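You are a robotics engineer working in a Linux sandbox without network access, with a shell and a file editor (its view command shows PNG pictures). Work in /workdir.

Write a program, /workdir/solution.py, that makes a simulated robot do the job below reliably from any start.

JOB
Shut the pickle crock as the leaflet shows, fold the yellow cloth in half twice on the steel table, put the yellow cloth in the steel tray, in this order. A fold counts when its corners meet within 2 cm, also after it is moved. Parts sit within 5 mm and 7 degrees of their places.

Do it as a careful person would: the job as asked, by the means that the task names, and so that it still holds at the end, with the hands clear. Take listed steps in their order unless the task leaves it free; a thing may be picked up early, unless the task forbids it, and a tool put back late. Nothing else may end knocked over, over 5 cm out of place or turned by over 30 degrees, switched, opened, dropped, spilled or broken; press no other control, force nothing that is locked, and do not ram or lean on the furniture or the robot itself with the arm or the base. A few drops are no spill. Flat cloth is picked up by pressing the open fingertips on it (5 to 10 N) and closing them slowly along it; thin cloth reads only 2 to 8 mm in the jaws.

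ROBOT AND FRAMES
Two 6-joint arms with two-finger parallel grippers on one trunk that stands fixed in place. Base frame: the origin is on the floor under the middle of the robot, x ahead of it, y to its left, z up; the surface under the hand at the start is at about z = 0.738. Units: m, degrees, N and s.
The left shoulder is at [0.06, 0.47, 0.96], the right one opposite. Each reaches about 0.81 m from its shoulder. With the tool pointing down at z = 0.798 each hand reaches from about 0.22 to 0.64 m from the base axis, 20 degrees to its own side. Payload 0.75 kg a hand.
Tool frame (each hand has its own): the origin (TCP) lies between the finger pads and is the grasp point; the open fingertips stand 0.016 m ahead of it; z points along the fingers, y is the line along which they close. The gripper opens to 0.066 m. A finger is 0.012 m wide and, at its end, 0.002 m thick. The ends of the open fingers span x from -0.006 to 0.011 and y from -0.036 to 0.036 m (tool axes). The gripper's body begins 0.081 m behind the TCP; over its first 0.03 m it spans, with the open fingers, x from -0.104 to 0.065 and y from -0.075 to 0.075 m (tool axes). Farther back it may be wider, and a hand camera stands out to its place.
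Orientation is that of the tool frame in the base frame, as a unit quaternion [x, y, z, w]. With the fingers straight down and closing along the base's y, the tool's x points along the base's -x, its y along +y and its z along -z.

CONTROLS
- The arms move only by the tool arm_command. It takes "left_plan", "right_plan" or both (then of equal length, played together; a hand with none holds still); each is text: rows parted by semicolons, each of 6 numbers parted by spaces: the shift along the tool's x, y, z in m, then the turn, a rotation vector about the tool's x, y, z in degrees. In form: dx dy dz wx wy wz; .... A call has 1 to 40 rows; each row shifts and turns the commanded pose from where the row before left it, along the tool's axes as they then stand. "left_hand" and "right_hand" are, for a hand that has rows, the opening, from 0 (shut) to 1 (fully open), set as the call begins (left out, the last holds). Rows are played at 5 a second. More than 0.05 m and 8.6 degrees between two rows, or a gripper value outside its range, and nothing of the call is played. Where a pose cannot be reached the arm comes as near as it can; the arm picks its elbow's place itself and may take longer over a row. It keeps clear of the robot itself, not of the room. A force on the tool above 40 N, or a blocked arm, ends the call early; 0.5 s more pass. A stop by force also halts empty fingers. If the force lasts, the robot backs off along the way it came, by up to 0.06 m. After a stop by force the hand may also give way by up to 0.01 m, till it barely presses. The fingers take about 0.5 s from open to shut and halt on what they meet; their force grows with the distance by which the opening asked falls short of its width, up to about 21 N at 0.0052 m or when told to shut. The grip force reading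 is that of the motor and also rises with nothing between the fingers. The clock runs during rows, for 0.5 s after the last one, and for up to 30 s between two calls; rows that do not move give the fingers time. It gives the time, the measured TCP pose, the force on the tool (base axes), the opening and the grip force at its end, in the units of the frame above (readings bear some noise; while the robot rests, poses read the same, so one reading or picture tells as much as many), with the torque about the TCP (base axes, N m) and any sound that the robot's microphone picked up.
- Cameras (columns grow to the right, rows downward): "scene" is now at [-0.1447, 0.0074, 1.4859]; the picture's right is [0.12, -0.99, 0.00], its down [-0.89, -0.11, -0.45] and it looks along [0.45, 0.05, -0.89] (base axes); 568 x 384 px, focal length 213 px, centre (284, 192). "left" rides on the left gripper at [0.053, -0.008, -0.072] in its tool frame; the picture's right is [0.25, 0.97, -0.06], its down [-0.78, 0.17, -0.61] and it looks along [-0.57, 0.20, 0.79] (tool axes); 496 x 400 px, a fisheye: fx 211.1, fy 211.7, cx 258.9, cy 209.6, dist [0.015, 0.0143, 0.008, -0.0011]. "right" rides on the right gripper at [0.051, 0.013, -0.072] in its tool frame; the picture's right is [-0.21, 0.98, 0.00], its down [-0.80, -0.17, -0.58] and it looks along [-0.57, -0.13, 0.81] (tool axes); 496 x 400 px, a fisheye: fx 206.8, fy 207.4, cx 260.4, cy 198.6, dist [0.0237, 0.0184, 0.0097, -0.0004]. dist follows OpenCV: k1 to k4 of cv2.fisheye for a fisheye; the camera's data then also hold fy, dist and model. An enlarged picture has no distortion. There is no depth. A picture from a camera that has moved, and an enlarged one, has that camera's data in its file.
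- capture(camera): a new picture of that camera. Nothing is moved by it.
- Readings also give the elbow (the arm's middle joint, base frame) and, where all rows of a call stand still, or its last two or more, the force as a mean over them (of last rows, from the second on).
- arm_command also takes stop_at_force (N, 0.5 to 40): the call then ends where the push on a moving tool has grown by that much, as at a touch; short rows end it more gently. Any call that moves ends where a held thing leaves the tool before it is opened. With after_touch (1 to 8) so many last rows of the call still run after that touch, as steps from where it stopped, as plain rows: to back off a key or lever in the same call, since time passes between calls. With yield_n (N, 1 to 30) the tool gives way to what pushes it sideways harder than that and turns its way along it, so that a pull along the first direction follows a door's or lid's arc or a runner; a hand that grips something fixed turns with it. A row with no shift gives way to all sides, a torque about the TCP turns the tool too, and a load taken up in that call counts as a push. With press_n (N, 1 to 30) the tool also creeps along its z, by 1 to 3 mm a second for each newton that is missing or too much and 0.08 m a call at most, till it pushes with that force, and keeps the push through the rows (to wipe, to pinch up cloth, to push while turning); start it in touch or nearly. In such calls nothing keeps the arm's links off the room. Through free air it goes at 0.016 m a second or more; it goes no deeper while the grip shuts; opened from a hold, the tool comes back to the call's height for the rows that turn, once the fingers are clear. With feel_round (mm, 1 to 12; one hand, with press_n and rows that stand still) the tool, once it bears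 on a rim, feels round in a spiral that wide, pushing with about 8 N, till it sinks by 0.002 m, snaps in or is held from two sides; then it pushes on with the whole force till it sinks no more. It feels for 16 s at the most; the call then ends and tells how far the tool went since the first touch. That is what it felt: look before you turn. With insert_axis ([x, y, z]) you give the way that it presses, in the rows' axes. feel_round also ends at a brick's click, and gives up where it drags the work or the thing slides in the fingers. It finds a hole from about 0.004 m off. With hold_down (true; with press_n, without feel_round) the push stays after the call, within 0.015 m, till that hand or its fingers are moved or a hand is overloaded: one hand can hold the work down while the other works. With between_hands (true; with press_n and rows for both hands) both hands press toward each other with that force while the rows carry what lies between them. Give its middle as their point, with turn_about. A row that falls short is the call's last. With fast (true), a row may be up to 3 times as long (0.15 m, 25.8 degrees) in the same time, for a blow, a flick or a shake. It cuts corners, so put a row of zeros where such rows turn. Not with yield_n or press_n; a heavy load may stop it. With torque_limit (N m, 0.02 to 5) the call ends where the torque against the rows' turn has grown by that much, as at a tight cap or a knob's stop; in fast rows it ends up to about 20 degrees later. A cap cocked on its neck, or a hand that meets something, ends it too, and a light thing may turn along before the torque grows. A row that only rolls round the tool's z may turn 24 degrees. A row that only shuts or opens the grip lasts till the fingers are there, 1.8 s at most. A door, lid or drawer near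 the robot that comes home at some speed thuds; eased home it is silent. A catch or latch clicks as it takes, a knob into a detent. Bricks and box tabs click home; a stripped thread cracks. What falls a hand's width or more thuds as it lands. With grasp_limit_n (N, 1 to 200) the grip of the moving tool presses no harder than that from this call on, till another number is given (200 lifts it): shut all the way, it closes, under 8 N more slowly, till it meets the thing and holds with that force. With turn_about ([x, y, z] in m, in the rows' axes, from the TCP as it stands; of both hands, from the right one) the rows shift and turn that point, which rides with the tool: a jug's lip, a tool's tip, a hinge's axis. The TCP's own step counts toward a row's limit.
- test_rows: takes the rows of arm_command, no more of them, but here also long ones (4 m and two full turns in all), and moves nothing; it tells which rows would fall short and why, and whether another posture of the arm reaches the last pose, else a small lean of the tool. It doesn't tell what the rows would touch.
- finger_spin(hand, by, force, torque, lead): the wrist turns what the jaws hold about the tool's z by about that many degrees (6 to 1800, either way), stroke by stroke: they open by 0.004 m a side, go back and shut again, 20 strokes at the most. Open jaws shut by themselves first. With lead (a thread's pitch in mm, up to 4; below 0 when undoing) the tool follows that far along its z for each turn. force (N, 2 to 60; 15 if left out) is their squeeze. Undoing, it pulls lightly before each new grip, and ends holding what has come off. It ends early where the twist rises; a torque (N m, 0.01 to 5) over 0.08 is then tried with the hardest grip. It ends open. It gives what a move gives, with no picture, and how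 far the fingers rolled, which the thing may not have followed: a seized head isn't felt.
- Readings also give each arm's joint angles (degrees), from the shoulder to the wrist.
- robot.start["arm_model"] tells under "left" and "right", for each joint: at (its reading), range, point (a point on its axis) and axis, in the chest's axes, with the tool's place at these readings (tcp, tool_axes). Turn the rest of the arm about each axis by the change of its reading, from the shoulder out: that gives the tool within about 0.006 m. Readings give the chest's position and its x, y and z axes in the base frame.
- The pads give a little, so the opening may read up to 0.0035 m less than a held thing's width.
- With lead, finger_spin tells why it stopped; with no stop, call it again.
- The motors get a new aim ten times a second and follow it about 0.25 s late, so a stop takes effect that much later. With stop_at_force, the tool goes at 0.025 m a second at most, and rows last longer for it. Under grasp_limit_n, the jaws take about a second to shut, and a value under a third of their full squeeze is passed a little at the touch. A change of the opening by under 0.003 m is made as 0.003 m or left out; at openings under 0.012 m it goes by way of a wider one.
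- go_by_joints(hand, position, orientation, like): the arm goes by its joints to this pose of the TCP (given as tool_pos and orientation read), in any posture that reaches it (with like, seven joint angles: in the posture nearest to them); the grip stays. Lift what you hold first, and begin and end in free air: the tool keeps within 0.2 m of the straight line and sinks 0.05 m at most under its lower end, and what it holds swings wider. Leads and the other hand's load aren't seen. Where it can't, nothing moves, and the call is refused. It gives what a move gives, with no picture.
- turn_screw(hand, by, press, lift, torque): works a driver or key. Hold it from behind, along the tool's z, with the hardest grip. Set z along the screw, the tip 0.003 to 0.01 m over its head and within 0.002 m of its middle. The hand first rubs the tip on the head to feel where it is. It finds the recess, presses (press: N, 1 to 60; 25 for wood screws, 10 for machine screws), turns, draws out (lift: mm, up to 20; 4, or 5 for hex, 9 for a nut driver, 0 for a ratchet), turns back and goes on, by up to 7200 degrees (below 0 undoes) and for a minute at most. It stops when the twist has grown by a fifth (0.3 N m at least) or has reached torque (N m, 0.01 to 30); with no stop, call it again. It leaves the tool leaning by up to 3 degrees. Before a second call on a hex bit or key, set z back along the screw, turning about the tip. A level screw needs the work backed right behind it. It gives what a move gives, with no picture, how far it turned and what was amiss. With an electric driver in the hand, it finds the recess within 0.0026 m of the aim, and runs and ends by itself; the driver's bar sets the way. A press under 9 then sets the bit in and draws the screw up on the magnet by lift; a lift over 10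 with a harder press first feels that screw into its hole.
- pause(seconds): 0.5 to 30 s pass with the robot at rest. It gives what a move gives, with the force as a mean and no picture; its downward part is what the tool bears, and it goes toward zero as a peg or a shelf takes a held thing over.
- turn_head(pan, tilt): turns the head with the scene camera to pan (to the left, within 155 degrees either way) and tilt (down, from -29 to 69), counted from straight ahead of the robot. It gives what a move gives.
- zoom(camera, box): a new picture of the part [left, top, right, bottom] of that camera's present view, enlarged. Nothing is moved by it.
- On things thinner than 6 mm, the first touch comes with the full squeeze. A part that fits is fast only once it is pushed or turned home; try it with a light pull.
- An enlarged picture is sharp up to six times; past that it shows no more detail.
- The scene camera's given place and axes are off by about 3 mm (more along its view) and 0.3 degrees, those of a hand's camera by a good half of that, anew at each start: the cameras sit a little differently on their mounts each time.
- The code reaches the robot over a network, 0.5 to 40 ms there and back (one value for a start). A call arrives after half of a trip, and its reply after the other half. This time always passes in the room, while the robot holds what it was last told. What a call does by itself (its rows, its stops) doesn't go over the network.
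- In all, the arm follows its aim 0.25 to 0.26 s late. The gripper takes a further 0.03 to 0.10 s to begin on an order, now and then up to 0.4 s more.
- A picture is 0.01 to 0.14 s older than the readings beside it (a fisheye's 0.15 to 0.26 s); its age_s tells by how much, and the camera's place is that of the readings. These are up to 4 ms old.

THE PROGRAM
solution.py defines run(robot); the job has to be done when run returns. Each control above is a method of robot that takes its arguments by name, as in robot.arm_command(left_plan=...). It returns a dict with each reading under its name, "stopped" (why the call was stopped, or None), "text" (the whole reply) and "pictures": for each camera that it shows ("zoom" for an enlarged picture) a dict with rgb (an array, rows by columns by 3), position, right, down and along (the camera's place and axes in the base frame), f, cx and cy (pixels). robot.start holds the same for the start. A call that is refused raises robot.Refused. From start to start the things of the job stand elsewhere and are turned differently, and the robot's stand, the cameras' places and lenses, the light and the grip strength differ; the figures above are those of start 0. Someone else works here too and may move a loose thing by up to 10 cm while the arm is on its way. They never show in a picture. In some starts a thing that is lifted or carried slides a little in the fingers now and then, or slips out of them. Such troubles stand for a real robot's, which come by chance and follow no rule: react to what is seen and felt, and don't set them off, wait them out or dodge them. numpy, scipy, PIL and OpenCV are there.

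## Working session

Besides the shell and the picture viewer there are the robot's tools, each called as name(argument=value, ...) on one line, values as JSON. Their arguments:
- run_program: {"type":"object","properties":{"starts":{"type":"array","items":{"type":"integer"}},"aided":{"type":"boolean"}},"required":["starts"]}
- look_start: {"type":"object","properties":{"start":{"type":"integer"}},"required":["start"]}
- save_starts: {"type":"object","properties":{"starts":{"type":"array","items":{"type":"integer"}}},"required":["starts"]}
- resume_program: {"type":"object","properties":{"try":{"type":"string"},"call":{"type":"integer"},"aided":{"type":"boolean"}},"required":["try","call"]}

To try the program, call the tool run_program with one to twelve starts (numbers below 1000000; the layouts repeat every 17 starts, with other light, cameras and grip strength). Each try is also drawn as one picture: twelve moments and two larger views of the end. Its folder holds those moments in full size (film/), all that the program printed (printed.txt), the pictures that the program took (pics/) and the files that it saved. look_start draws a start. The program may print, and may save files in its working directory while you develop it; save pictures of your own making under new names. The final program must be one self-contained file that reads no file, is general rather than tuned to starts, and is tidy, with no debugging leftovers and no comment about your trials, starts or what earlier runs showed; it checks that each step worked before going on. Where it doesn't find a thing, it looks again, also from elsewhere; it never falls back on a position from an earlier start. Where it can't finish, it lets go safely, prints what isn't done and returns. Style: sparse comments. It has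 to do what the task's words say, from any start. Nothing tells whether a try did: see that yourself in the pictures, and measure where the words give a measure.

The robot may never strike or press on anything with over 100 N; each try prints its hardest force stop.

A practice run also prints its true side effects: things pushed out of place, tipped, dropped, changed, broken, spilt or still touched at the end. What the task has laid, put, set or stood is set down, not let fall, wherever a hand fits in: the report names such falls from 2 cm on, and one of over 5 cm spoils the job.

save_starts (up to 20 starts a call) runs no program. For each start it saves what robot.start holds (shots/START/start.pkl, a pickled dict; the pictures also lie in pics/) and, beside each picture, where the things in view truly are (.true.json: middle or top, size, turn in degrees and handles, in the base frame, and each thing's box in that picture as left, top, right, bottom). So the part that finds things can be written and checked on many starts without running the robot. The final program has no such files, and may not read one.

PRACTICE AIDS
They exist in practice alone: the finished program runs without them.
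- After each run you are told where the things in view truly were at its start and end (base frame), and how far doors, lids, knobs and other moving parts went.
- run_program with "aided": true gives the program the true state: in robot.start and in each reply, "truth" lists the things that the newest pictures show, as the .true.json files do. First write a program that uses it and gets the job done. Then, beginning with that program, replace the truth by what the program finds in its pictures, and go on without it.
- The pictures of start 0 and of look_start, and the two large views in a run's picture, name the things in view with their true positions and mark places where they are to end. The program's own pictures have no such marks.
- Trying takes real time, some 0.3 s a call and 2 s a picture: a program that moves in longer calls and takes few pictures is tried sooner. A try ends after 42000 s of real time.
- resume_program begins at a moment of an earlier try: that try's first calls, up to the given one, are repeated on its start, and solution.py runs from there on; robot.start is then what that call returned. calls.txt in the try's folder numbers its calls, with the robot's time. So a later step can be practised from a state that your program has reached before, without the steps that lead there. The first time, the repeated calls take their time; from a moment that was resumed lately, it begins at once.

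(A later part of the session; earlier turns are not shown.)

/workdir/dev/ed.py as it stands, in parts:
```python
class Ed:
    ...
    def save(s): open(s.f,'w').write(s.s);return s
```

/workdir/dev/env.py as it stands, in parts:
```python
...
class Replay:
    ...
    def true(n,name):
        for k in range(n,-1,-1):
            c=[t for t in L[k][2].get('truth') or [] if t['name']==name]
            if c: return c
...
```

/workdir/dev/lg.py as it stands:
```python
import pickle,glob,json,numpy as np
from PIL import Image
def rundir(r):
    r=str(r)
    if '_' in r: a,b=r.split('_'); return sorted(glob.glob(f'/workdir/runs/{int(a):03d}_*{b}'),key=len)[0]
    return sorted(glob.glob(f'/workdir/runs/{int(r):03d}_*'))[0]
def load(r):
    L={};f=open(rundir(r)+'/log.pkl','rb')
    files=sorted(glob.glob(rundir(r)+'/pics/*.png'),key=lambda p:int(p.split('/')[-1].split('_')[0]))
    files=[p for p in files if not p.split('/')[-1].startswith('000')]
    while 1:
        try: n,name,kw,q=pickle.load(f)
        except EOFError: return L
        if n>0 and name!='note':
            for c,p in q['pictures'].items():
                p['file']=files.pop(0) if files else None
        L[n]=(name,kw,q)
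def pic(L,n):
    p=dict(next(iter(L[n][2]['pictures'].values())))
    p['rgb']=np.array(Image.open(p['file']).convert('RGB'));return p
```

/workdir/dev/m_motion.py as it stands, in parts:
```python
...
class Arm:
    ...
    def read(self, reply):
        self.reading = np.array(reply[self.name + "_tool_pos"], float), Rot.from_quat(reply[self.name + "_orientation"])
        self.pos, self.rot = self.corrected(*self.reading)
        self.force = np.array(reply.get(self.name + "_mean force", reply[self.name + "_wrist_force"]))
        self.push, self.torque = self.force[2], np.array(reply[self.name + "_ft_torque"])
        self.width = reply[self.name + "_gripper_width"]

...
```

```bash
cd /workdir; python -c "
import json
d=json.load(open('shots/0/pics/000_scene.true.json'))
for t in (d if isinstance(d,list) else d.get('things',d)):
    if 'cloth' in str(t) : print(t)
"; cd dev; ./dd 40 0 3 5 10 11 12 | cut -c1-200; cat t31.py
```

```text
{'name': 'yellow cloth', 'centre': [0.428, -0.04, 0.739], 'corners': [[0.27, -0.233, 0.743], [0.568, -0.244, 0.739], [0.584, 0.153, 0.739], [0.29, 0.163, 0.739]], 'top_z': 0.746, 'own_corners': [[0.29, 0.163, 0.739], [0.27, -0.233, 0.743], [0.568, -0.244, 0.739], [0.584, 0.153, 0.739]], 'lies_open': 1.0, 'box': [259, 122, 358, 189]}
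{'name': 'cloth tray', 'top': [0.464, -0.397, 0.742], 'size': [0.204, 0.269], 'yaw': -103.0}
== 0
25 look [430.6 -40.8] [300. 398.] -2.0 0.86
34 press 4 [ 0.3 -1.2 -2.7] T0.04 [-0.7 -1.4 -1.1] T0.10
36 pinch left 2.2 right 2.2
37 pinched [-4.3  7. ] [270.1 391. ] 0.52 true [-134 -132  126  126]
40 hang 0.08 dx [ 10 -14  -2  13] z [46 45 44 47] w [2.2 2.2]
47 look [397.1 -40.4] [154.9 395.9] -0.8 0.98
47 FOLD1 [8 4] [5 1] [2 8 1 1] 0.51
55 press 4 [ 1.1 -3.  -2.6] T-0.06 [ 1.9  2.6 -1.6] T0.00
62 look [411.3 -20.6] [382.9 150.7] -1.6 0.72
68 STOP ["left hand out of reach, approached as far as the arm can: row 2 (row 2: the arm would meet the robot's body; short by 0.007 m and 0.0 degrees)", "right hand out of reach, approached as far a
68 send:171 < press:634 < pinch:638 < main:803 < run:786 Setback('a pose is out of reach')
== 3
25 look [517.6  45.8] [299.4 395.8] 5.8 0.85
37 press 8 [1.2 0.2 1.6] T0.08 [-0.1 -0.9 -4.5] T-0.03
39 pinch left 2.4 right 1.8
40 pinched [-13.2   1.5] [258.8 387.1] 0.65 true [-131 -132  131  111]
43 hang 0.08 dx [ 8 -4  2 32] z [43 43 41 50] w [2.1 1.8]
50 look [433.7  47.8] [149.9 393. ] -0.3 0.82
50 FOLD1 [27  3] [3 6] [0 5 0 0] 0.5
60 press 6 [ 4.8 -3.7  2.2] T0.02 [ 3.6  2.6 -4.1] T0.00
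67 look [475.6  28.8] [360.2 155.2] -2.4 0.66
81 press 10 [ 1.8 -2.9  2. ] T0.04 [ 2.6  5.  -5.6] T0.02
83 pinch left 1.8 right 4.6
87 pre 0.026 yaw 5 [ -2 -24] [  2 -30] [1.8 2.4] held [-4 -9  6] [-24 -12 -33]
89 top T [313  48 174] [495  91   0] [506  69   0] [270  -5 133] [310  38 180]
92 over T [467  58  17] [499  92   0] [511  70   0] [438  27   4] [462  48  22]
95 open T [470  60  16] [499  92   0] [511  70   0] [438  26   4] [480  44  28]
98 swept T [501  62  35] [499  92   0] [511  70   0] [438  26   4] [499  46   4]
105 press 4 [ 2.6 -3.   5.1] T-0.04 [ 1.2  3.6 -1.8] T-0.12
112 iron T [483  54   7] [491  89   0] [505  69   0] [430  29   9] [493  41   4]
117 look [414.8  -8.5] [206.3 146.1] 16.5 0.82
117 FOLD2 [ 14 -21] [-62 -62] [  1 -49] [0 4 5 0] 0.28
== 5
25 look [465.1 -57.8] [298.9 396.9] 2.6 0.83
37 press 7 [-0.2 -0.6  0.1] T0.01 [-0.3  0.2 -2.9] T0.01
39 pinch left 2.3 right 2.3
40 pinched [3.1 3.8] [270.5 387.6] 0.52 true [-131 -131  127  130]
43 hang 0.08 dx [ 10 -13   0  12] z [42 52 51 43] w [1.9 2.3]
50 look [400.1 -57. ] [154.9 395.2] -0.7 0.94
50 FOLD1 [8 3] [3 1] [2 8 1 1] 0.51
59 press 5 [ 2.3 -2.8  0.5] T-0.08 [ 3.7  2.9 -2.6] T-0.04
66 look [427.2 -18.3] [377.8 158.2] -2.7 0.7
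72 STOP ["left hand out of reach, approached as far as the arm can: row 3 (row 3: the arm would meet the robot's body; short by 0.005 m and 0.0 degrees)"]
72 send:171 < press:634 < pinch:638 < main:803 < run:786 Setback('a pose is out of reach')
== 10
25 look [457.1  70.1] [300.7 397.3] 6.4 0.86
39 press 10 [ 1.4 -1.2 -3.1] T0.05 [3.5 2.5 1.3] T-0.02
41 pinch left 2.0 right 2.3
42 pinched [-6.3  4.1] [270.4 392.7] 0.54 true [-136 -135  124  123]
45 hang 0.08 dx [ -4 -19   3  -2] z [46 51 49 47] w [2.  2.2]
52 look [421.4  67.6] [153.6 395.9] -0.4 0.98
52 FOLD1 [2 3] [3 0] [2 8 1 1] 0.51
60 press 5 [-1.2  0.7 -2.9] T-0.12 [0.2 1.4 0.2] T0.02
67 look [442.3  33.5] [381.1 157.8] -0.6 0.62
70 STOP ["left hand out of reach, approached as far as the arm can: row 7 (row 7: the arm would meet the robot's body; short by 0.003 m and 0.0 degrees)"]
70 send:171 < move:190 < settle:215 < press:614 < pinch:638 < main:803 < run:786 Setback('a pose is out of reach')
== 11
25 look [452.4 -36.5] [298.4 397.3] -3.7 0.86
38 press 9 [ 0.9 -1.  -3.7] T-0.03 [ 1.4 -0.1  0.5] T-0.02
40 pinch left 5.2 right 7.6
41 pinched [-3.3  8. ] [268.3 387.6] 0.53 true [-132 -128  130  126]
44 hang 0.08 dx [ 10 -10   3  12] z [44 46 45 45] w [2. 2.]
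51 look [410.7 -36.7] [153.1 395.9] -1.0 0.94
51 FOLD1 [8 5] [0 2] [2 7 1 1] 0.51
62 press 6 [ 2.9 -1.8 -5.2] T-0.06 [ 3.3  2.1 -0.7] T0.03
69 look [428.3 -14. ] [391.4 150.5] -2.5 0.83
74 STOP ["right hand out of reach, approached as far as the arm can: row 3 (row 3: the arm would meet the robot's body; short by 0.005 m and 0.0 degrees)"]
74 send:171 < press:634 < pinch:638 < main:803 < run:786 Setback('a pose is out of reach')
== 12
25 look [449.3  56. ] [301. 400.] -3.0 0.87
40 press 11 [ 1.5 -0.2  0.8] T0.02 [-0.1 -0.4 -3.1] T0.09
42 pinch left 8.4 right 7.8
43 pinched [-0.4  3.4] [270.1 390.7] 0.52 true [-134 -134  123  126]
46 hang 0.08 dx [ -4 -22 -12  -1] z [45 39 38 46] w [2.  1.7]
53 look [401.2  56.2] [155.4 398. ] 0.3 0.95
53 FOLD1 [7 6] [2 2] [2 7 0 0] 0.51
63 press 5 [ 3.5 -1.6 -0.5] T-0.09 [ 1.6  1.5 -2. ] T-0.02
70 look [418.   30.8] [400.  151.4] -1.0 0.9
73 STOP ["left hand out of reach, approached as far as the arm can: row 1 (row 1: the arm would meet the robot's body; short by 0.007 m and 0.0 degrees)"]
73 send:171 < move:190 < settle:215 < press:614 < pinch:638 < main:803 < run:786 Setback('a pose is out of reach')
def trials(x,combos,pr,sg,lean):
    c,B,b=x.c,x.B,x.b;W=lambda:np.array([a.width for a in b.arms])*1000
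    for t,(hold,d) in enumerate(combos):
        C=x.look();v=unit(level(C[3]-C[2]));u=np.cross(v,UP);yaw=heading(u);u=u*sg;A=np.array([u,v,UP]).T;op=d+.004
        tips={a:at_height(max(C[i]@u,C[j]@u)*u+(C[j]@v-.019*a.side)*v-(d-op/2)*u,x.z) for a,(i,j) in pr.items()}
        if max(length(level(C[i]-C[j])) for i,j in pr.values())>.03: break
        go=lambda *st,**kw:b.move({a:[by_tips(tips[a]+on*u+up*UP,attitude(yaw-a.side*np.pi/2,lean)) for on,up in st] for a in b.arms},.08,2)
        goals={a:by_tips(tips[a],attitude(yaw-a.side*np.pi/2,lean)) for a in b.arms}
        if t==0: c.come_over(goals)
        c.pinch(goals,op,11,hold);w=W()
        for _ in range(2):
            try: go((0,.04),(-.02,.08));break
            except Setback: pass
        D=x.look();w2=W();T={a:tips_of(a) for a in b.arms}
        try: go((-.005,.016))
        except Setback: pass
        c.let_go(goals,.03);E=x.look();o=''
        for n,(a,(i,j)) in enumerate(pr.items()):
            o+=' | w %.1f %.1f '%(w[n],w2[n])+(f'z {I(D[i,2]-T[a][2])} e {I(E[i,2]-x.z)}' if i==j else f'pre {I((C[i]-C[j])@u)} z {I(D[[i,j],2]-T[a][2])} e {I(E[[i,j],2]-x.z)}')
        dbg('T',int(hold*1000),int(d*1000),o)
def main(x):
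    c,B,b=x.c,x.B,x.b;k=[0,3,5,6,10,12].index(x.sid);lean=[.15,.42][k//3]
    trials(x,[([0,.003][k%2],.023),([.003,0][k%2],.028)],{b.left:(0,0),b.right:(1,1)},-1,lean)
    c.fold(c.look(),[.04,.033][k%2],0);c.look(.004);x.miss('FOLD1',[(0,3),(1,2)])
    trials(x,product([.005,.003,0],np.roll([.023,.03,.041],k)),{b.left:(0,3),b.right:(1,2)},1,lean)
```

```bash
cd /workdir/dev; EX='calib\|look\|press\|hang\|pinched\|slid' ./dd 39 0 3 5 10 11 12 | cut -c1-170; python -c "import mujoco" ; which gcc g++ cc; nproc; python -c "import numba"
```

```text
== 0
37 pinch left 2.2 right 2.4
48 FOLD1 [7 4] [4 2] [2 8 1 1] 0.51
81 pinch left 3.5 right 9.7
83 pre [ 1 -4] [3.  5.1] held [-5 20  3] [ 2 -5 -2]
85 drag T [260  54 177] [526  75   2] [531  70   1] [258  70 178] [256  75 180] [3.  5.1]
87 top T [315  53 172] [526  75   2] [531  70   1] [313  69 172] [311  74 174] [3.  5.1]
90 over T [486  53  11] [528  76   2] [532  72   1] [483  67  10] [480  72  13] [3.  5.1]
96 open T [470  55   5] [496  78   2] [500  75   1] [448  71   4] [472  79  22] [43.5 43.5]
99 swept T [520  51  14] [497  77   2] [501  74   1] [471  72  13] [480  79  21] [43.7 43.7]
104 FOLD2 [ 4 -3] [-26  -5] [-18   1] [ 2 21 12  1] 0.27
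== 3
39 pinch left 3.8 right 3.8
57 pinch left 8.4 right 2.4
80 pinch left 3.2 right 4.2
91 FOLD1 [ 2 -7] [21 -6] [2 2 0 0] 0.51
122 pinch left 7.0 right 3.8
124 pre [ -8 -20] [3.8 3.5] held [-11  21   4] [  7 -23 -11]
143 pinch left 4.9 right 5.9
145 pre [ -1 -26] [4.6 2.8] held [-19  32   9] [ 13 -21 -13]
165 pinch left 10.5 right 2.4
167 pre [ -4 -28] [3.2 2.1] held [-11  29  18] [  6 -22 -24]
187 pinch left 3.2 right 6.6
189 pre [ 15 -26] [2.4 1.8] held [ -8  40 -19] [  5 -61 -49]
194 drag T [261  57 176] [613  71   2] [609  67   0] [274  50 -52] [271  75 -39] [40.3 39.9]
196 top T [315  56 170] [613  71   2] [609  67   0] [274  50 -52] [271  75 -39] [40.3 39.9]
199 over T [565  49  16] [615  69   2] [611  66   0] [271  51 -50] [268  76 -37] [40.3 39.9]
205 open T [566  51  17] [612  71   2] [608  68   0] [274  51 -51] [270  76 -38] [44.1 43.7]
208 swept T [601  48  22] [612  71   2] [608  68   0] [274  51 -51] [270  76 -38] [44.4 43.7]
213 FOLD2 [-4 -3] [-338  -20] [-342    5] [  2 -38 -51   0] 0.45
== 5
40 pinch left 8.7 right 2.7
51 FOLD1 [6 2] [4 0] [2 8 1 1] 0.51
85 pinch left 5.3 right 6.8
87 pre [ 0 -4] [4.9 1.9] held [-9 22  4] [ 2 -4 -9]
89 drag T [261  52 177] [484  74   3] [478  79   1] [255  70 172] [253  73 182] [4.9 1.9]
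91 top T [317  53 172] [484  74   3] [478  79   1] [310  70 166] [308  73 176] [4.9 1.9]
94 over T [440  57  12] [484  73   4] [479  76   1] [433  73   4] [428  75  15] [4.9 1.9]
100 open T [440  57   9] [484  75   4] [480  77   1] [433  77  23] [450  83  24] [44.1 44.1]
103 swept T [475  57  13] [484  75   3] [480  78   1] [454  79  22] [461  85  17] [44.1 44.1]
108 FOLD2 [-4  2] [-34   4] [-19  10] [ 3 16 23  1] 0.26
== 10
38 pinch left 2.1 right 2.1
57 pinch left 2.1 right 2.1
68 FOLD1 [-26  -9] [  7 -11] [3 8 1 2] 0.52
96 pinch left 2.0 right 2.9
98 pre [-11  -6] [2.1 2.5] held [-2 -9 19] [-36  12 -52]
119 pinch left 10.1 right 2.9
121 pre [-7  3] [9.7 2.3] held [-8 17 30] [  6   7 -32]
127 STOP ["left hand out of reach, approached as far as the arm can: row 6 (row 6: the arm would meet the robot's body; short by 0.005 m and 0.0 degrees)"]
== 11
42 pinch left 2.2 right 2.4
53 FOLD1 [5 3] [2 1] [1 7 1 1] 0.51
81 pinch left 8.4 right 4.2
83 pre [ 1 -2] [3.2 4. ] held [-1 11  2] [ 1 -4 -1]
85 drag T [264  57 174] [522  56   1] [526  53   1] [263  65 175] [262  68 176] [3.2 4. ]
87 top T [317  56 172] [522  56   1] [526  53   1] [316  63 172] [316  67 174] [3.2 4. ]
90 over T [480  37  13] [533  52   3] [537  49   1] [479  43  14] [478  46  15] [3.2 4. ]
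96 open T [468  41   8] [511  50   2] [514  46   1] [463  43  29] [474  43  37] [43.6 43.6]
99 swept T [516  36  16] [514  50   2] [518  47   1] [496  37  12] [504  40  24] [43.8 43.8]
104 FOLD2 [ 4 -3] [-20 -13] [-10  -9] [ 2 24 14  1] 0.27
== 12
38 pinch left 2.0 right 2.0
49 FOLD1 [7 5] [3 2] [1 7 0 0] 0.51
83 pinch left 5.5 right 5.2
84 STOP stopped in row 6 (right hand): the held thing left the tool; the commanded pose is now the measured one
85 pre [ 1 -2] [2.9 0. ] held [-8 21  4] [-1 -6  0]
105 STOP stopped in row 1 (right hand): the held thing left the tool; the commanded pose is now the measured one
106 pinch left 6.7 right 0.0
108 pre [-2  2] [2.9 0. ] held [-7 21  3] [-2 -5  6]
116 STOP ["left hand out of reach, approached as far as the arm can: row 2 (row 2: the arm would meet the robot's body; short by 0.007 m and 0.0 degrees)"]
2which: no gcc in (/usr/local/sbin:/usr/local/bin:/usr/sbin:/usr/bin:/sbin:/bin)
which: no g++ in (/usr/local/sbin:/usr/local/bin:/usr/sbin:/usr/bin:/sbin:/bin)
which: no cc in (/usr/local/sbin:/usr/local/bin:/usr/sbin:/usr/bin:/sbin:/bin)
Traceback (most recent call last):
  File "<string>", line 1, in <module>
    import numba
ModuleNotFoundError: No module named 'numba'
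```

```bash
cd /workdir/dev; EX='calib\|look\|press\|hang\|pinch\|slid\|far\|corners\|drawn' ./dd 42 0 3 5 10 6 12 | cut -c1-170; cat show.py last.py
```

```text
== 0
42 STOP stopped in row 1 (left hand): the held thing left the tool; the commanded pose is now the measured one
43 STOP stopped in row 1 (left hand): the held thing left the tool; the commanded pose is now the measured one
50 T 0 23  | w 0.0 0.0 z -69 e 2 | w 7.6 1.9 z 8 e 10
69 STOP stopped in row 1 (left hand): the held thing left the tool; the commanded pose is now the measured one
71 STOP stopped in row 3 (right hand): the held thing left the tool; the commanded pose is now the measured one
77 T 3 28  | w 3.5 2.7 z 2 e 2 | w 3.8 2.4 z 19 e 14
110 STOP stopped in row 1 (left hand): the held thing left the tool; the commanded pose is now the measured one
127 FOLD1 [-23  -5] [-19  11] [14 13  1  1] 0.52
145 STOP stopped in row 3 (left hand): the held thing left the tool; the commanded pose is now the measured one
151 T 5 23  | w 6.7 5.4 pre -22 z [-69 -72] e [4 1] | w 4.9 4.6 pre -20 z [-61 -75] e [15  1]
167 STOP stopped in row 4 (right hand): the held thing left the tool; the commanded pose is now the measured one
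173 T 5 30  | w 2.7 5.4 pre -22 z [ 19 -71] e [19  1] | w 10.8 4.1 pre -16 z [  7 -64] e [22  8]
192 STOP stopped in row 1 (left hand): the held thing left the tool; the commanded pose is now the measured one
193 STOP stopped in row 4 (right hand): the held thing left the tool; the commanded pose is now the measured one
199 T 5 41  | w 6.2 5.1 pre -18 z [33 -2] e [32  6] | w 10.3 4.9 pre -5 z [19 -7] e [24  2]
== 3
41 STOP stopped in row 1 (left hand): the held thing left the tool; the commanded pose is now the measured one
43 STOP stopped in row 3 (left hand): the held thing left the tool; the commanded pose is now the measured one
49 T 3 23  | w 4.9 2.4 z -4 e 1 | w 4.6 1.8 z 11 e 7
72 T 0 28  | w 1.8 1.8 z 10 e 4 | w 1.4 1.4 z 16 e 4
116 FOLD1 [-12  -7] [-3 10] [2 2 0 1] 0.51
134 STOP stopped in row 1 (right hand): the held thing left the tool; the commanded pose is now the measured one
135 STOP stopped in row 4 (left hand): the held thing left the tool; the commanded pose is now the measured one
141 T 5 41  | w 6.3 4.9 pre -12 z [ 27 -15] e [14  0] | w 5.3 4.9 pre -3 z [-70 -68] e [2 4]
161 T 5 23  | w 4.6 4.2 pre 0 z [ 28 -18] e [14  0] | w 4.2 4.6 pre 5 z [ -8 -69] e [0 0]
== 5
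39 STOP stopped in row 1 (left hand): the held thing left the tool; the commanded pose is now the measured one
47 T 0 23  | w 0.0 0.0 z -70 e 1 | w 8.0 1.1 z 10 e 11
66 STOP stopped in row 1 (left hand): the held thing left the tool; the commanded pose is now the measured one
74 T 3 28  | w 2.7 2.7 z 14 e 6 | w 3.4 3.8 z -58 e 16
92 STOP stopped in row 1 (left hand): the held thing left the tool; the commanded pose is now the measured one
110 FOLD1 [-18 -30] [-32  10] [19  6  1  2] 0.55
== 10
42 STOP stopped in row 1 (left hand): the held thing left the tool; the commanded pose is now the measured one
44 STOP stopped in row 3 (left hand): the held thing left the tool; the commanded pose is now the measured one
50 T 0 23  | w 2.1 0.3 z -73 e 1 | w 6.4 1.8 z 1 e 9
72 STOP stopped in row 3 (left hand): the held thing left the tool; the commanded pose is now the measured one
78 T 3 28  | w 6.2 2.1 z 0 e 5 | w 7.2 2.6 z 14 e 7
98 STOP stopped in row 1 (left hand): the held thing left the tool; the commanded pose is now the measured one
115 FOLD1 [-20 -16] [-25   0] [4 3 1 2] 0.52
141 T 5 41  | w 5.3 4.9 pre -22 z [ 28 -11] e [11  1] | w 4.9 5.3 pre -25 z [ -4 -68] e [1 1]
== 6
44 T 3 23  | w 2.0 2.0 z -64 e 1 | w 10.2 10.2 z 1 e 1
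57 STOP stopped in row 1 (left hand): the held thing left the tool; the commanded pose is now the measured one
64 T 0 28  | w 2.0 2.0 z 4 e 9 | w 1.7 1.7 z 13 e 2
108 FOLD1 [ -7 -11] [-30   0] [ 4 15  1  1] 0.53
126 STOP stopped in row 4 (right hand): the held thing left the tool; the commanded pose is now the measured one
132 T 5 23  | w 5.1 5.1 pre -9 z [-61 -73] e [13  1] | w 6.5 5.1 pre -30 z [-69 -71] e [6 4]
150 STOP stopped in row 1 (left hand): the held thing left the tool; the commanded pose is now the measured one
156 T 5 30  | w 5.1 4.8 pre -9 z [-54 -72] e [19  1] | w 4.8 4.8 pre -20 z [18  9] e [26  8]
179 T 5 41  | w 4.8 4.8 pre -2 z [43 -7] e [39  1] | w 11.2 10.9 pre -14 z [ 27 -14] e [43  6]
== 12
44 STOP stopped in row 1 (left hand): the held thing left the tool; the commanded pose is now the measured one
51 T 3 23  | w 3.5 3.5 z -70 e 2 | w 2.0 2.0 z -65 e 5
68 STOP stopped in row 1 (left hand): the held thing left the tool; the commanded pose is now the measured one
76 T 0 28  | w 1.4 1.4 z 14 e 5 | w 1.2 1.2 z 8 e 15
115 FOLD1 [-30   1] [-17  12] [4 7 0 1] 0.53
import sys
from lg import *; from mont import mont
# show.py cols scale run:n,n,n run:n..  (n may be a-b)
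F=[]
for a in sys.argv[3:]:
    r,ns=a.split(':');L=load(r)
    for n in ns.split(','):
        lo,hi=(n.split('-')*2)[:2]
        F+=[next(iter(L[k][2]['pictures'].values()))['file'] for k in range(int(lo),int(hi)+1) if k in L and L[k][2]['pictures']]
mont(F,'/workdir/v/a.png',int(sys.argv[1]),float(sys.argv[2]))
import sys
from lg import *; from mont import mont
# last.py cols height run starts(comma) indices(comma, negative from the end)
F=[]
for s in sys.argv[4].split(','):
    P=sorted(glob.glob(rundir(sys.argv[3]+'_start'+s)+'/pics/*.png'),key=lambda p:int(p.split('/')[-1].split('_')[0]))
    F+=[P[int(i)] for i in sys.argv[5].split(',')]
H=int(sys.argv[2]);c=int(sys.argv[1]);I=[Image.open(f).convert('RGB') for f in F];I=[i.resize((i.width*H//i.height,H),Image.LANCZOS) for i in I]
rows=[I[k:k+c] for k in range(0,len(I),c)];W=Image.new('RGB',(max(sum(i.width+2 for i in r) for r in rows),(H+2)*len(rows)))
for y,r in enumerate(rows):
    x=0
    for i in r: W.paste(i,(x,y*(H+2)));x+=i.width+2
W.save('/workdir/v/a.png')
```

```bash
cd /workdir/dev; python last.py 4 300 39 0,5,11 -9,-7,-5,-1; ls ../runs/039_start0/pics | tail -12
```

```text
115_zoom.json
115_zoom.png
116_zoom.json
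116_zoom.png
118_zoom.json
118_zoom.png
119_zoom.json
119_zoom.png
124_zoom.json
124_zoom.png
125_zoom.json
125_zoom.png
```

View /workdir/v/a.png

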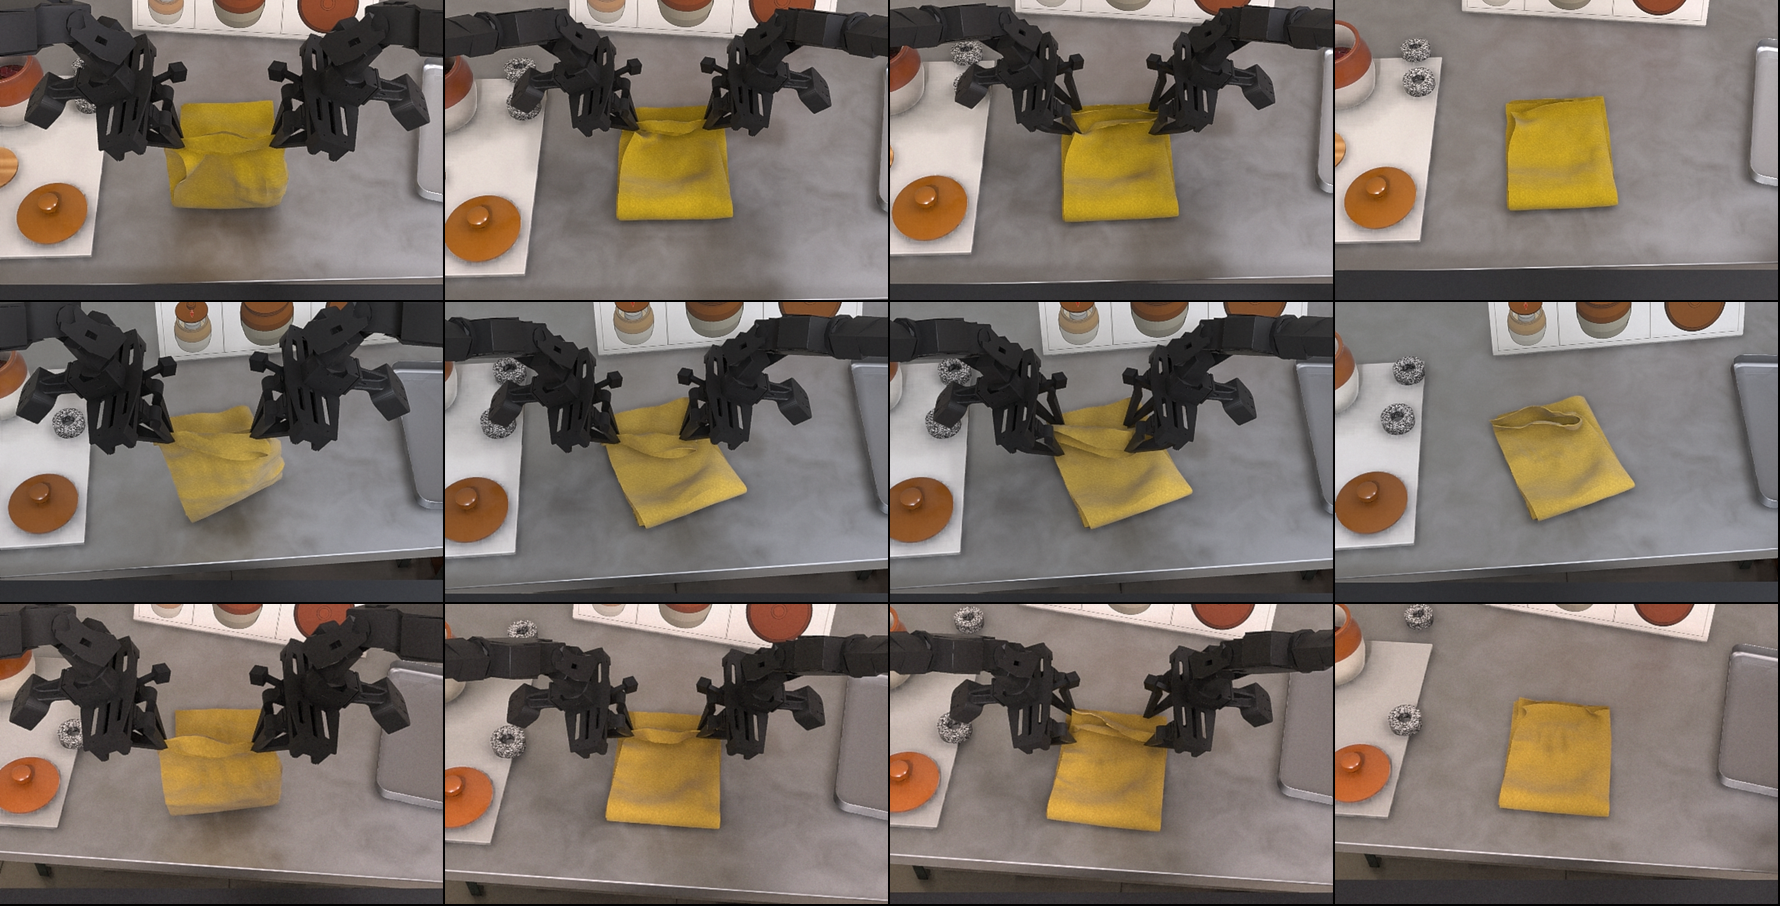

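```bash
cd /workdir/dev; python - <<'E'
import glob
from PIL import Image
W=Image.new('RGB',(1500,1000))
for y,(s,box) in enumerate([(0,(200,100,340,190)),(11,(200,100,340,190))]):
    P=sorted(glob.glob(f'../runs/039_start{s}/pics/*.png'),key=lambda p:int(p.split('/')[-1].split('_')[0]))
    for x,i in enumerate([-8,-6,-4]):
        W.paste(Image.open(P[i]).convert('RGB'),(x*500,y*500))
W.save('../v/a.png')
E
```

```text
(no output)
```

View /workdir/v/a.png

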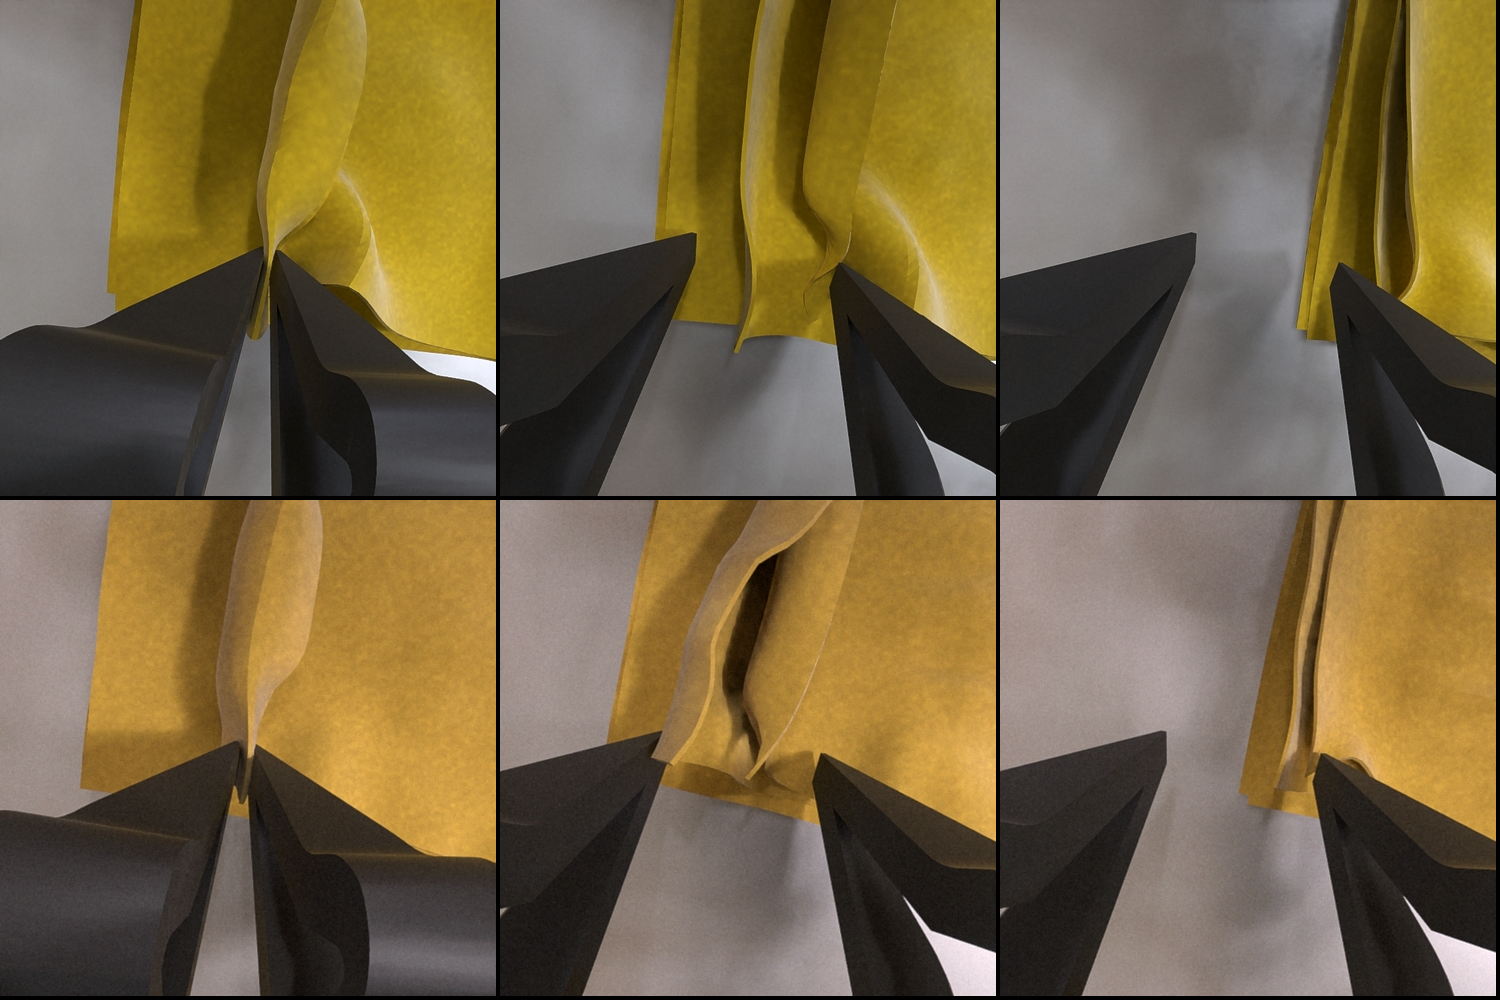

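```bash
cd /workdir/runs; for d in 0{23,24,25,26,27,28,29,30,31,32,33,34,35,36,37,38,39,40}_*; do f=$d/dbg.txt; grep -q FOLD1 $f 2>/dev/null || continue; python - $f $d <<'E'
import sys,re
L=open(sys.argv[1]).read().split('\n');o=[];w=[]
for l in L:
    if ' pinch ' in l: w.append('/'.join(re.findall(r'[\d.]+',l)[1:]))
    if 'FOLD1' in l:
        v=[int(x) for x in re.findall(r'-?\d+',l.split('FOLD1')[1])[:4]]
        m=max((v[0]**2+v[1]**2)**.5,(v[2]**2+v[3]**2)**.5)
        print('BAD' if m>13 else 'ok',len(w),sys.argv[2],v,w);break
E
done > /tmp/f1.txt; cut -d' ' -f1,2 /tmp/f1.txt | sort | uniq -c; grep BAD /tmp/f1.txt; cd ../dev; python show.py 3 1 40_start3:25,40,43,50,67
```

```text
      9 BAD 1
      1 BAD 2
      1 BAD 3
      1 BAD 4
    100 ok 1
      6 ok 2
      1 ok 4
      1 ok 5
      1 ok 6
BAD 4 024_start13 [3, -6, 26, -10] ['5.0/2.3', '4.6/6.0', '2.3/6.2', '1.9/2.2']
BAD 1 025_start14 [-15, -7, 6, -7] ['2.0/2.0']
BAD 1 027_start3 [1, -8, 25, -9] ['2.1/4.6']
BAD 1 027_start4 [3, -2, 24, -7] ['2.1/2.1']
BAD 1 033_start16 [15, 6, 7, 2] ['6.8/2.3']
BAD 1 033_start6 [19, -1, 2, 1] ['2.0/2.0']
BAD 1 036_start8 [14, 1, 3, 1] ['6.9/2.0']
BAD 1 037_start12 [23, 10, 5, 5] ['7.8/4.6']
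BAD 2 039_start10 [-26, -9, 7, -11] ['2.1/2.1', '2.1/2.1']
BAD 3 039_start3 [2, -7, 21, -6] ['3.8/3.8', '8.4/2.4', '3.2/4.2']
BAD 1 040_start3 [27, 3, 3, 6] ['2.4/1.8']
BAD 1 040_start6 [2, -18, 3, 1] ['7.5/2.0']
```

View /workdir/v/a.png

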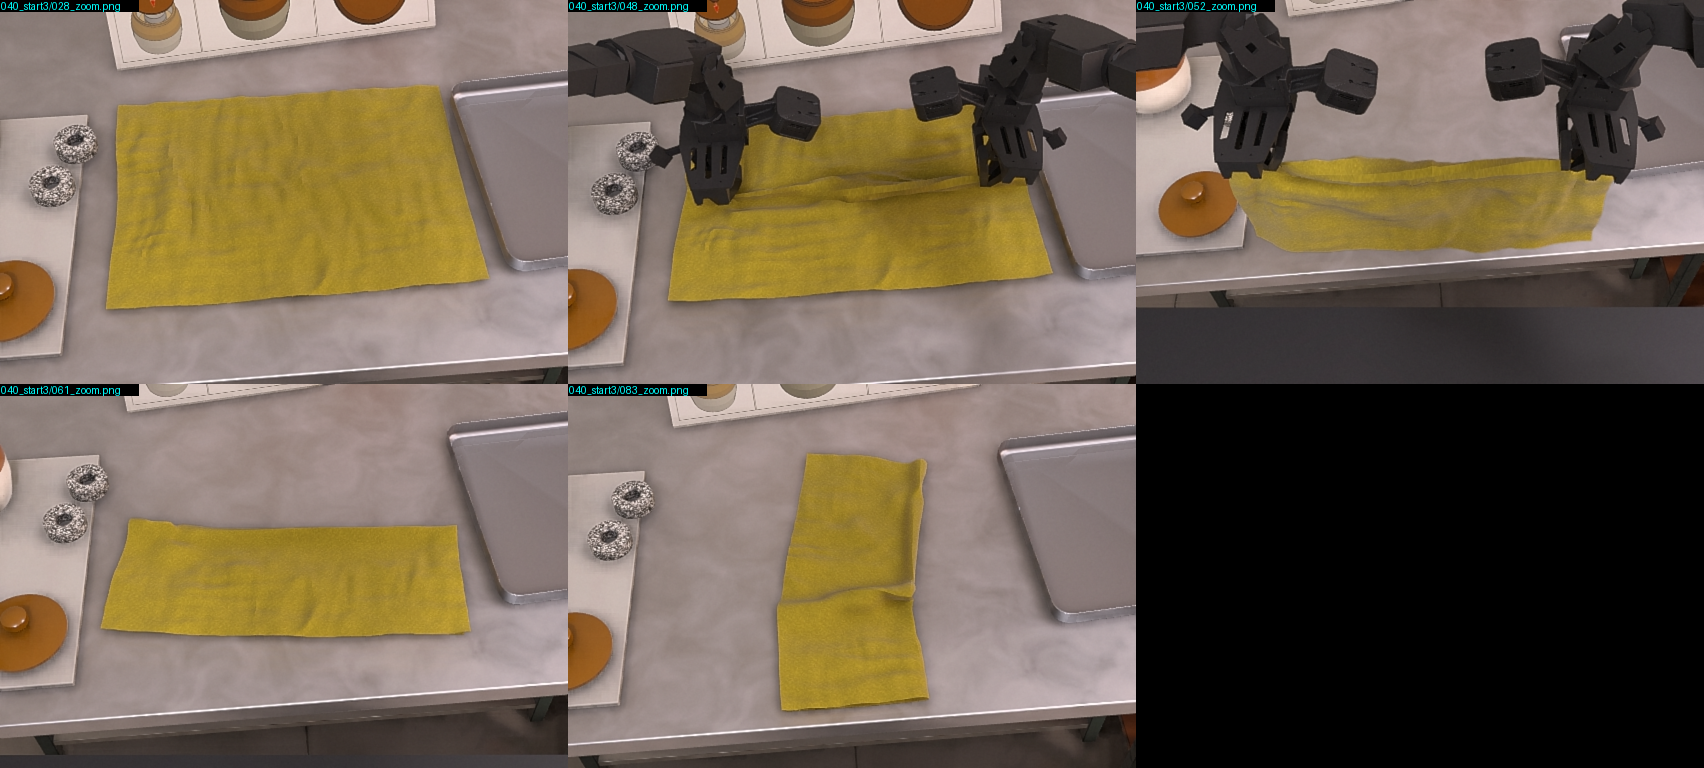

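```bash
cd /workdir/dev; cp m_cloth.py old/m_cloth_v4.py; grep -n "def lopsided" -A16 old/m_cloth_v3.py; cat ed.py; cat t18.py
```

```text
107:    def lopsided(self, outline, intake):
108-        """By how much the pinched cloth's far half is longer than its near half, at either hand."""
109-        seen = self.trace(self.eyes.zoom(outline.centre, 0.32), outline.corners + np.outer([1, -1, -1, 1], outline.ahead) * intake / 2,
110-                          (16, 8, 4))
111-        return np.array([(seen.side(arm).sum(0) - 2 * tips_of(arm)) @ seen.ahead for arm in self.body.arms]), seen
112-
113-    def hang_and_lay(self, goals, half, turn, sideways=0.0, slack=0.08, rise=0.0):
114-        """Lifts the fold line until both halves hang, then draws them out along the table."""
115-        middle = np.mean([pos for pos, _ in goals.values()], 0)
116-        start = max(self.bench.near_edge + 0.005, 0.245) - middle[0]
117-
118-        def poses(pos, rot, stations):
119-            return [(middle + spin.apply(pos - middle) + [ahead, share * sideways, height], spin * rot)
120-                    for share, ahead, height in stations for spin in [Rot.from_euler("z", share * turn)]]
121-
122-        def follow(*stations, **options):
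123-            self.body.move({arm: poses(*goal, stations) for arm, goal in goals.items()}, **options)
class Ed:
    def __init__(s,f): s.f=f;s.s=open(f).read()
    def rep(s,a,b):
        assert a in s.s,a
        s.s=s.s.replace(a,b);return s.save()
    def sub(s,a,b,new):
        i=s.s.index(a);j=s.s.index(b,i) if b else len(s.s);s.s=s.s[:i]+new+s.s[j:];return s.save()
    def save(s): open(s.f,'w').write(s.s);return s
def main(x):
    c=x.c;flat=c.look();tray=x.B.find_tray()
    f2,dr={0:((.05,18,.005),(.056,12,.08)),3:((.05,18,.005),(.064,15,.06)),4:((.036,16,.005,.03),(.045,12,.1)),9:((.036,16,.005,.03),(.056,12,.04)),
           13:((.036,16,.005,.036),(.056,18,.08)),5:((.05,24,.005),(.056,12,.12)),7:((.056,24,.005),(.045,18,.08)),1:((.05,18,.005),(.056,12,.08)),2:((.04,16,.005,.026),(.056,12,.08))}[x.sid]
    for k in range(2):
        gaps=[length(flat.rim-q).min() for q in flat.corners]
        if max(gaps)>.02: c.spread_out(flat,1 if np.argmax(gaps) in (0,3) else -1);flat=c.look();x.miss('SPREAD',[])
    assert flat.size[0]>.285
    c.fold_first(flat);strip=c.look(.004);x.miss('FOLD1',[(3,0),(2,1)])
    c.slide(strip,np.array([np.clip(x.B.near_edge+.185,.395,.455),np.clip(.5*flat.centre[1],-.02,.03),strip.centre[2]]),-np.pi/2-.05-strip.yaw,.095*strip.aside-.04*strip.ahead)
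    strip=c.look(.004,flat.size[1]);x.miss('TURNED',[(3,0),(2,1)])
    c.fold_second(strip,*f2);p=c.look(.008);x.miss(f'FOLD2 {f2}',[(1,0),(2,0),(3,0)])
    c.drag_into(p,*tray,*dr);c.look(.012);x.miss(f'TRAY {dr}',[(1,0),(2,0),(3,0)])
```

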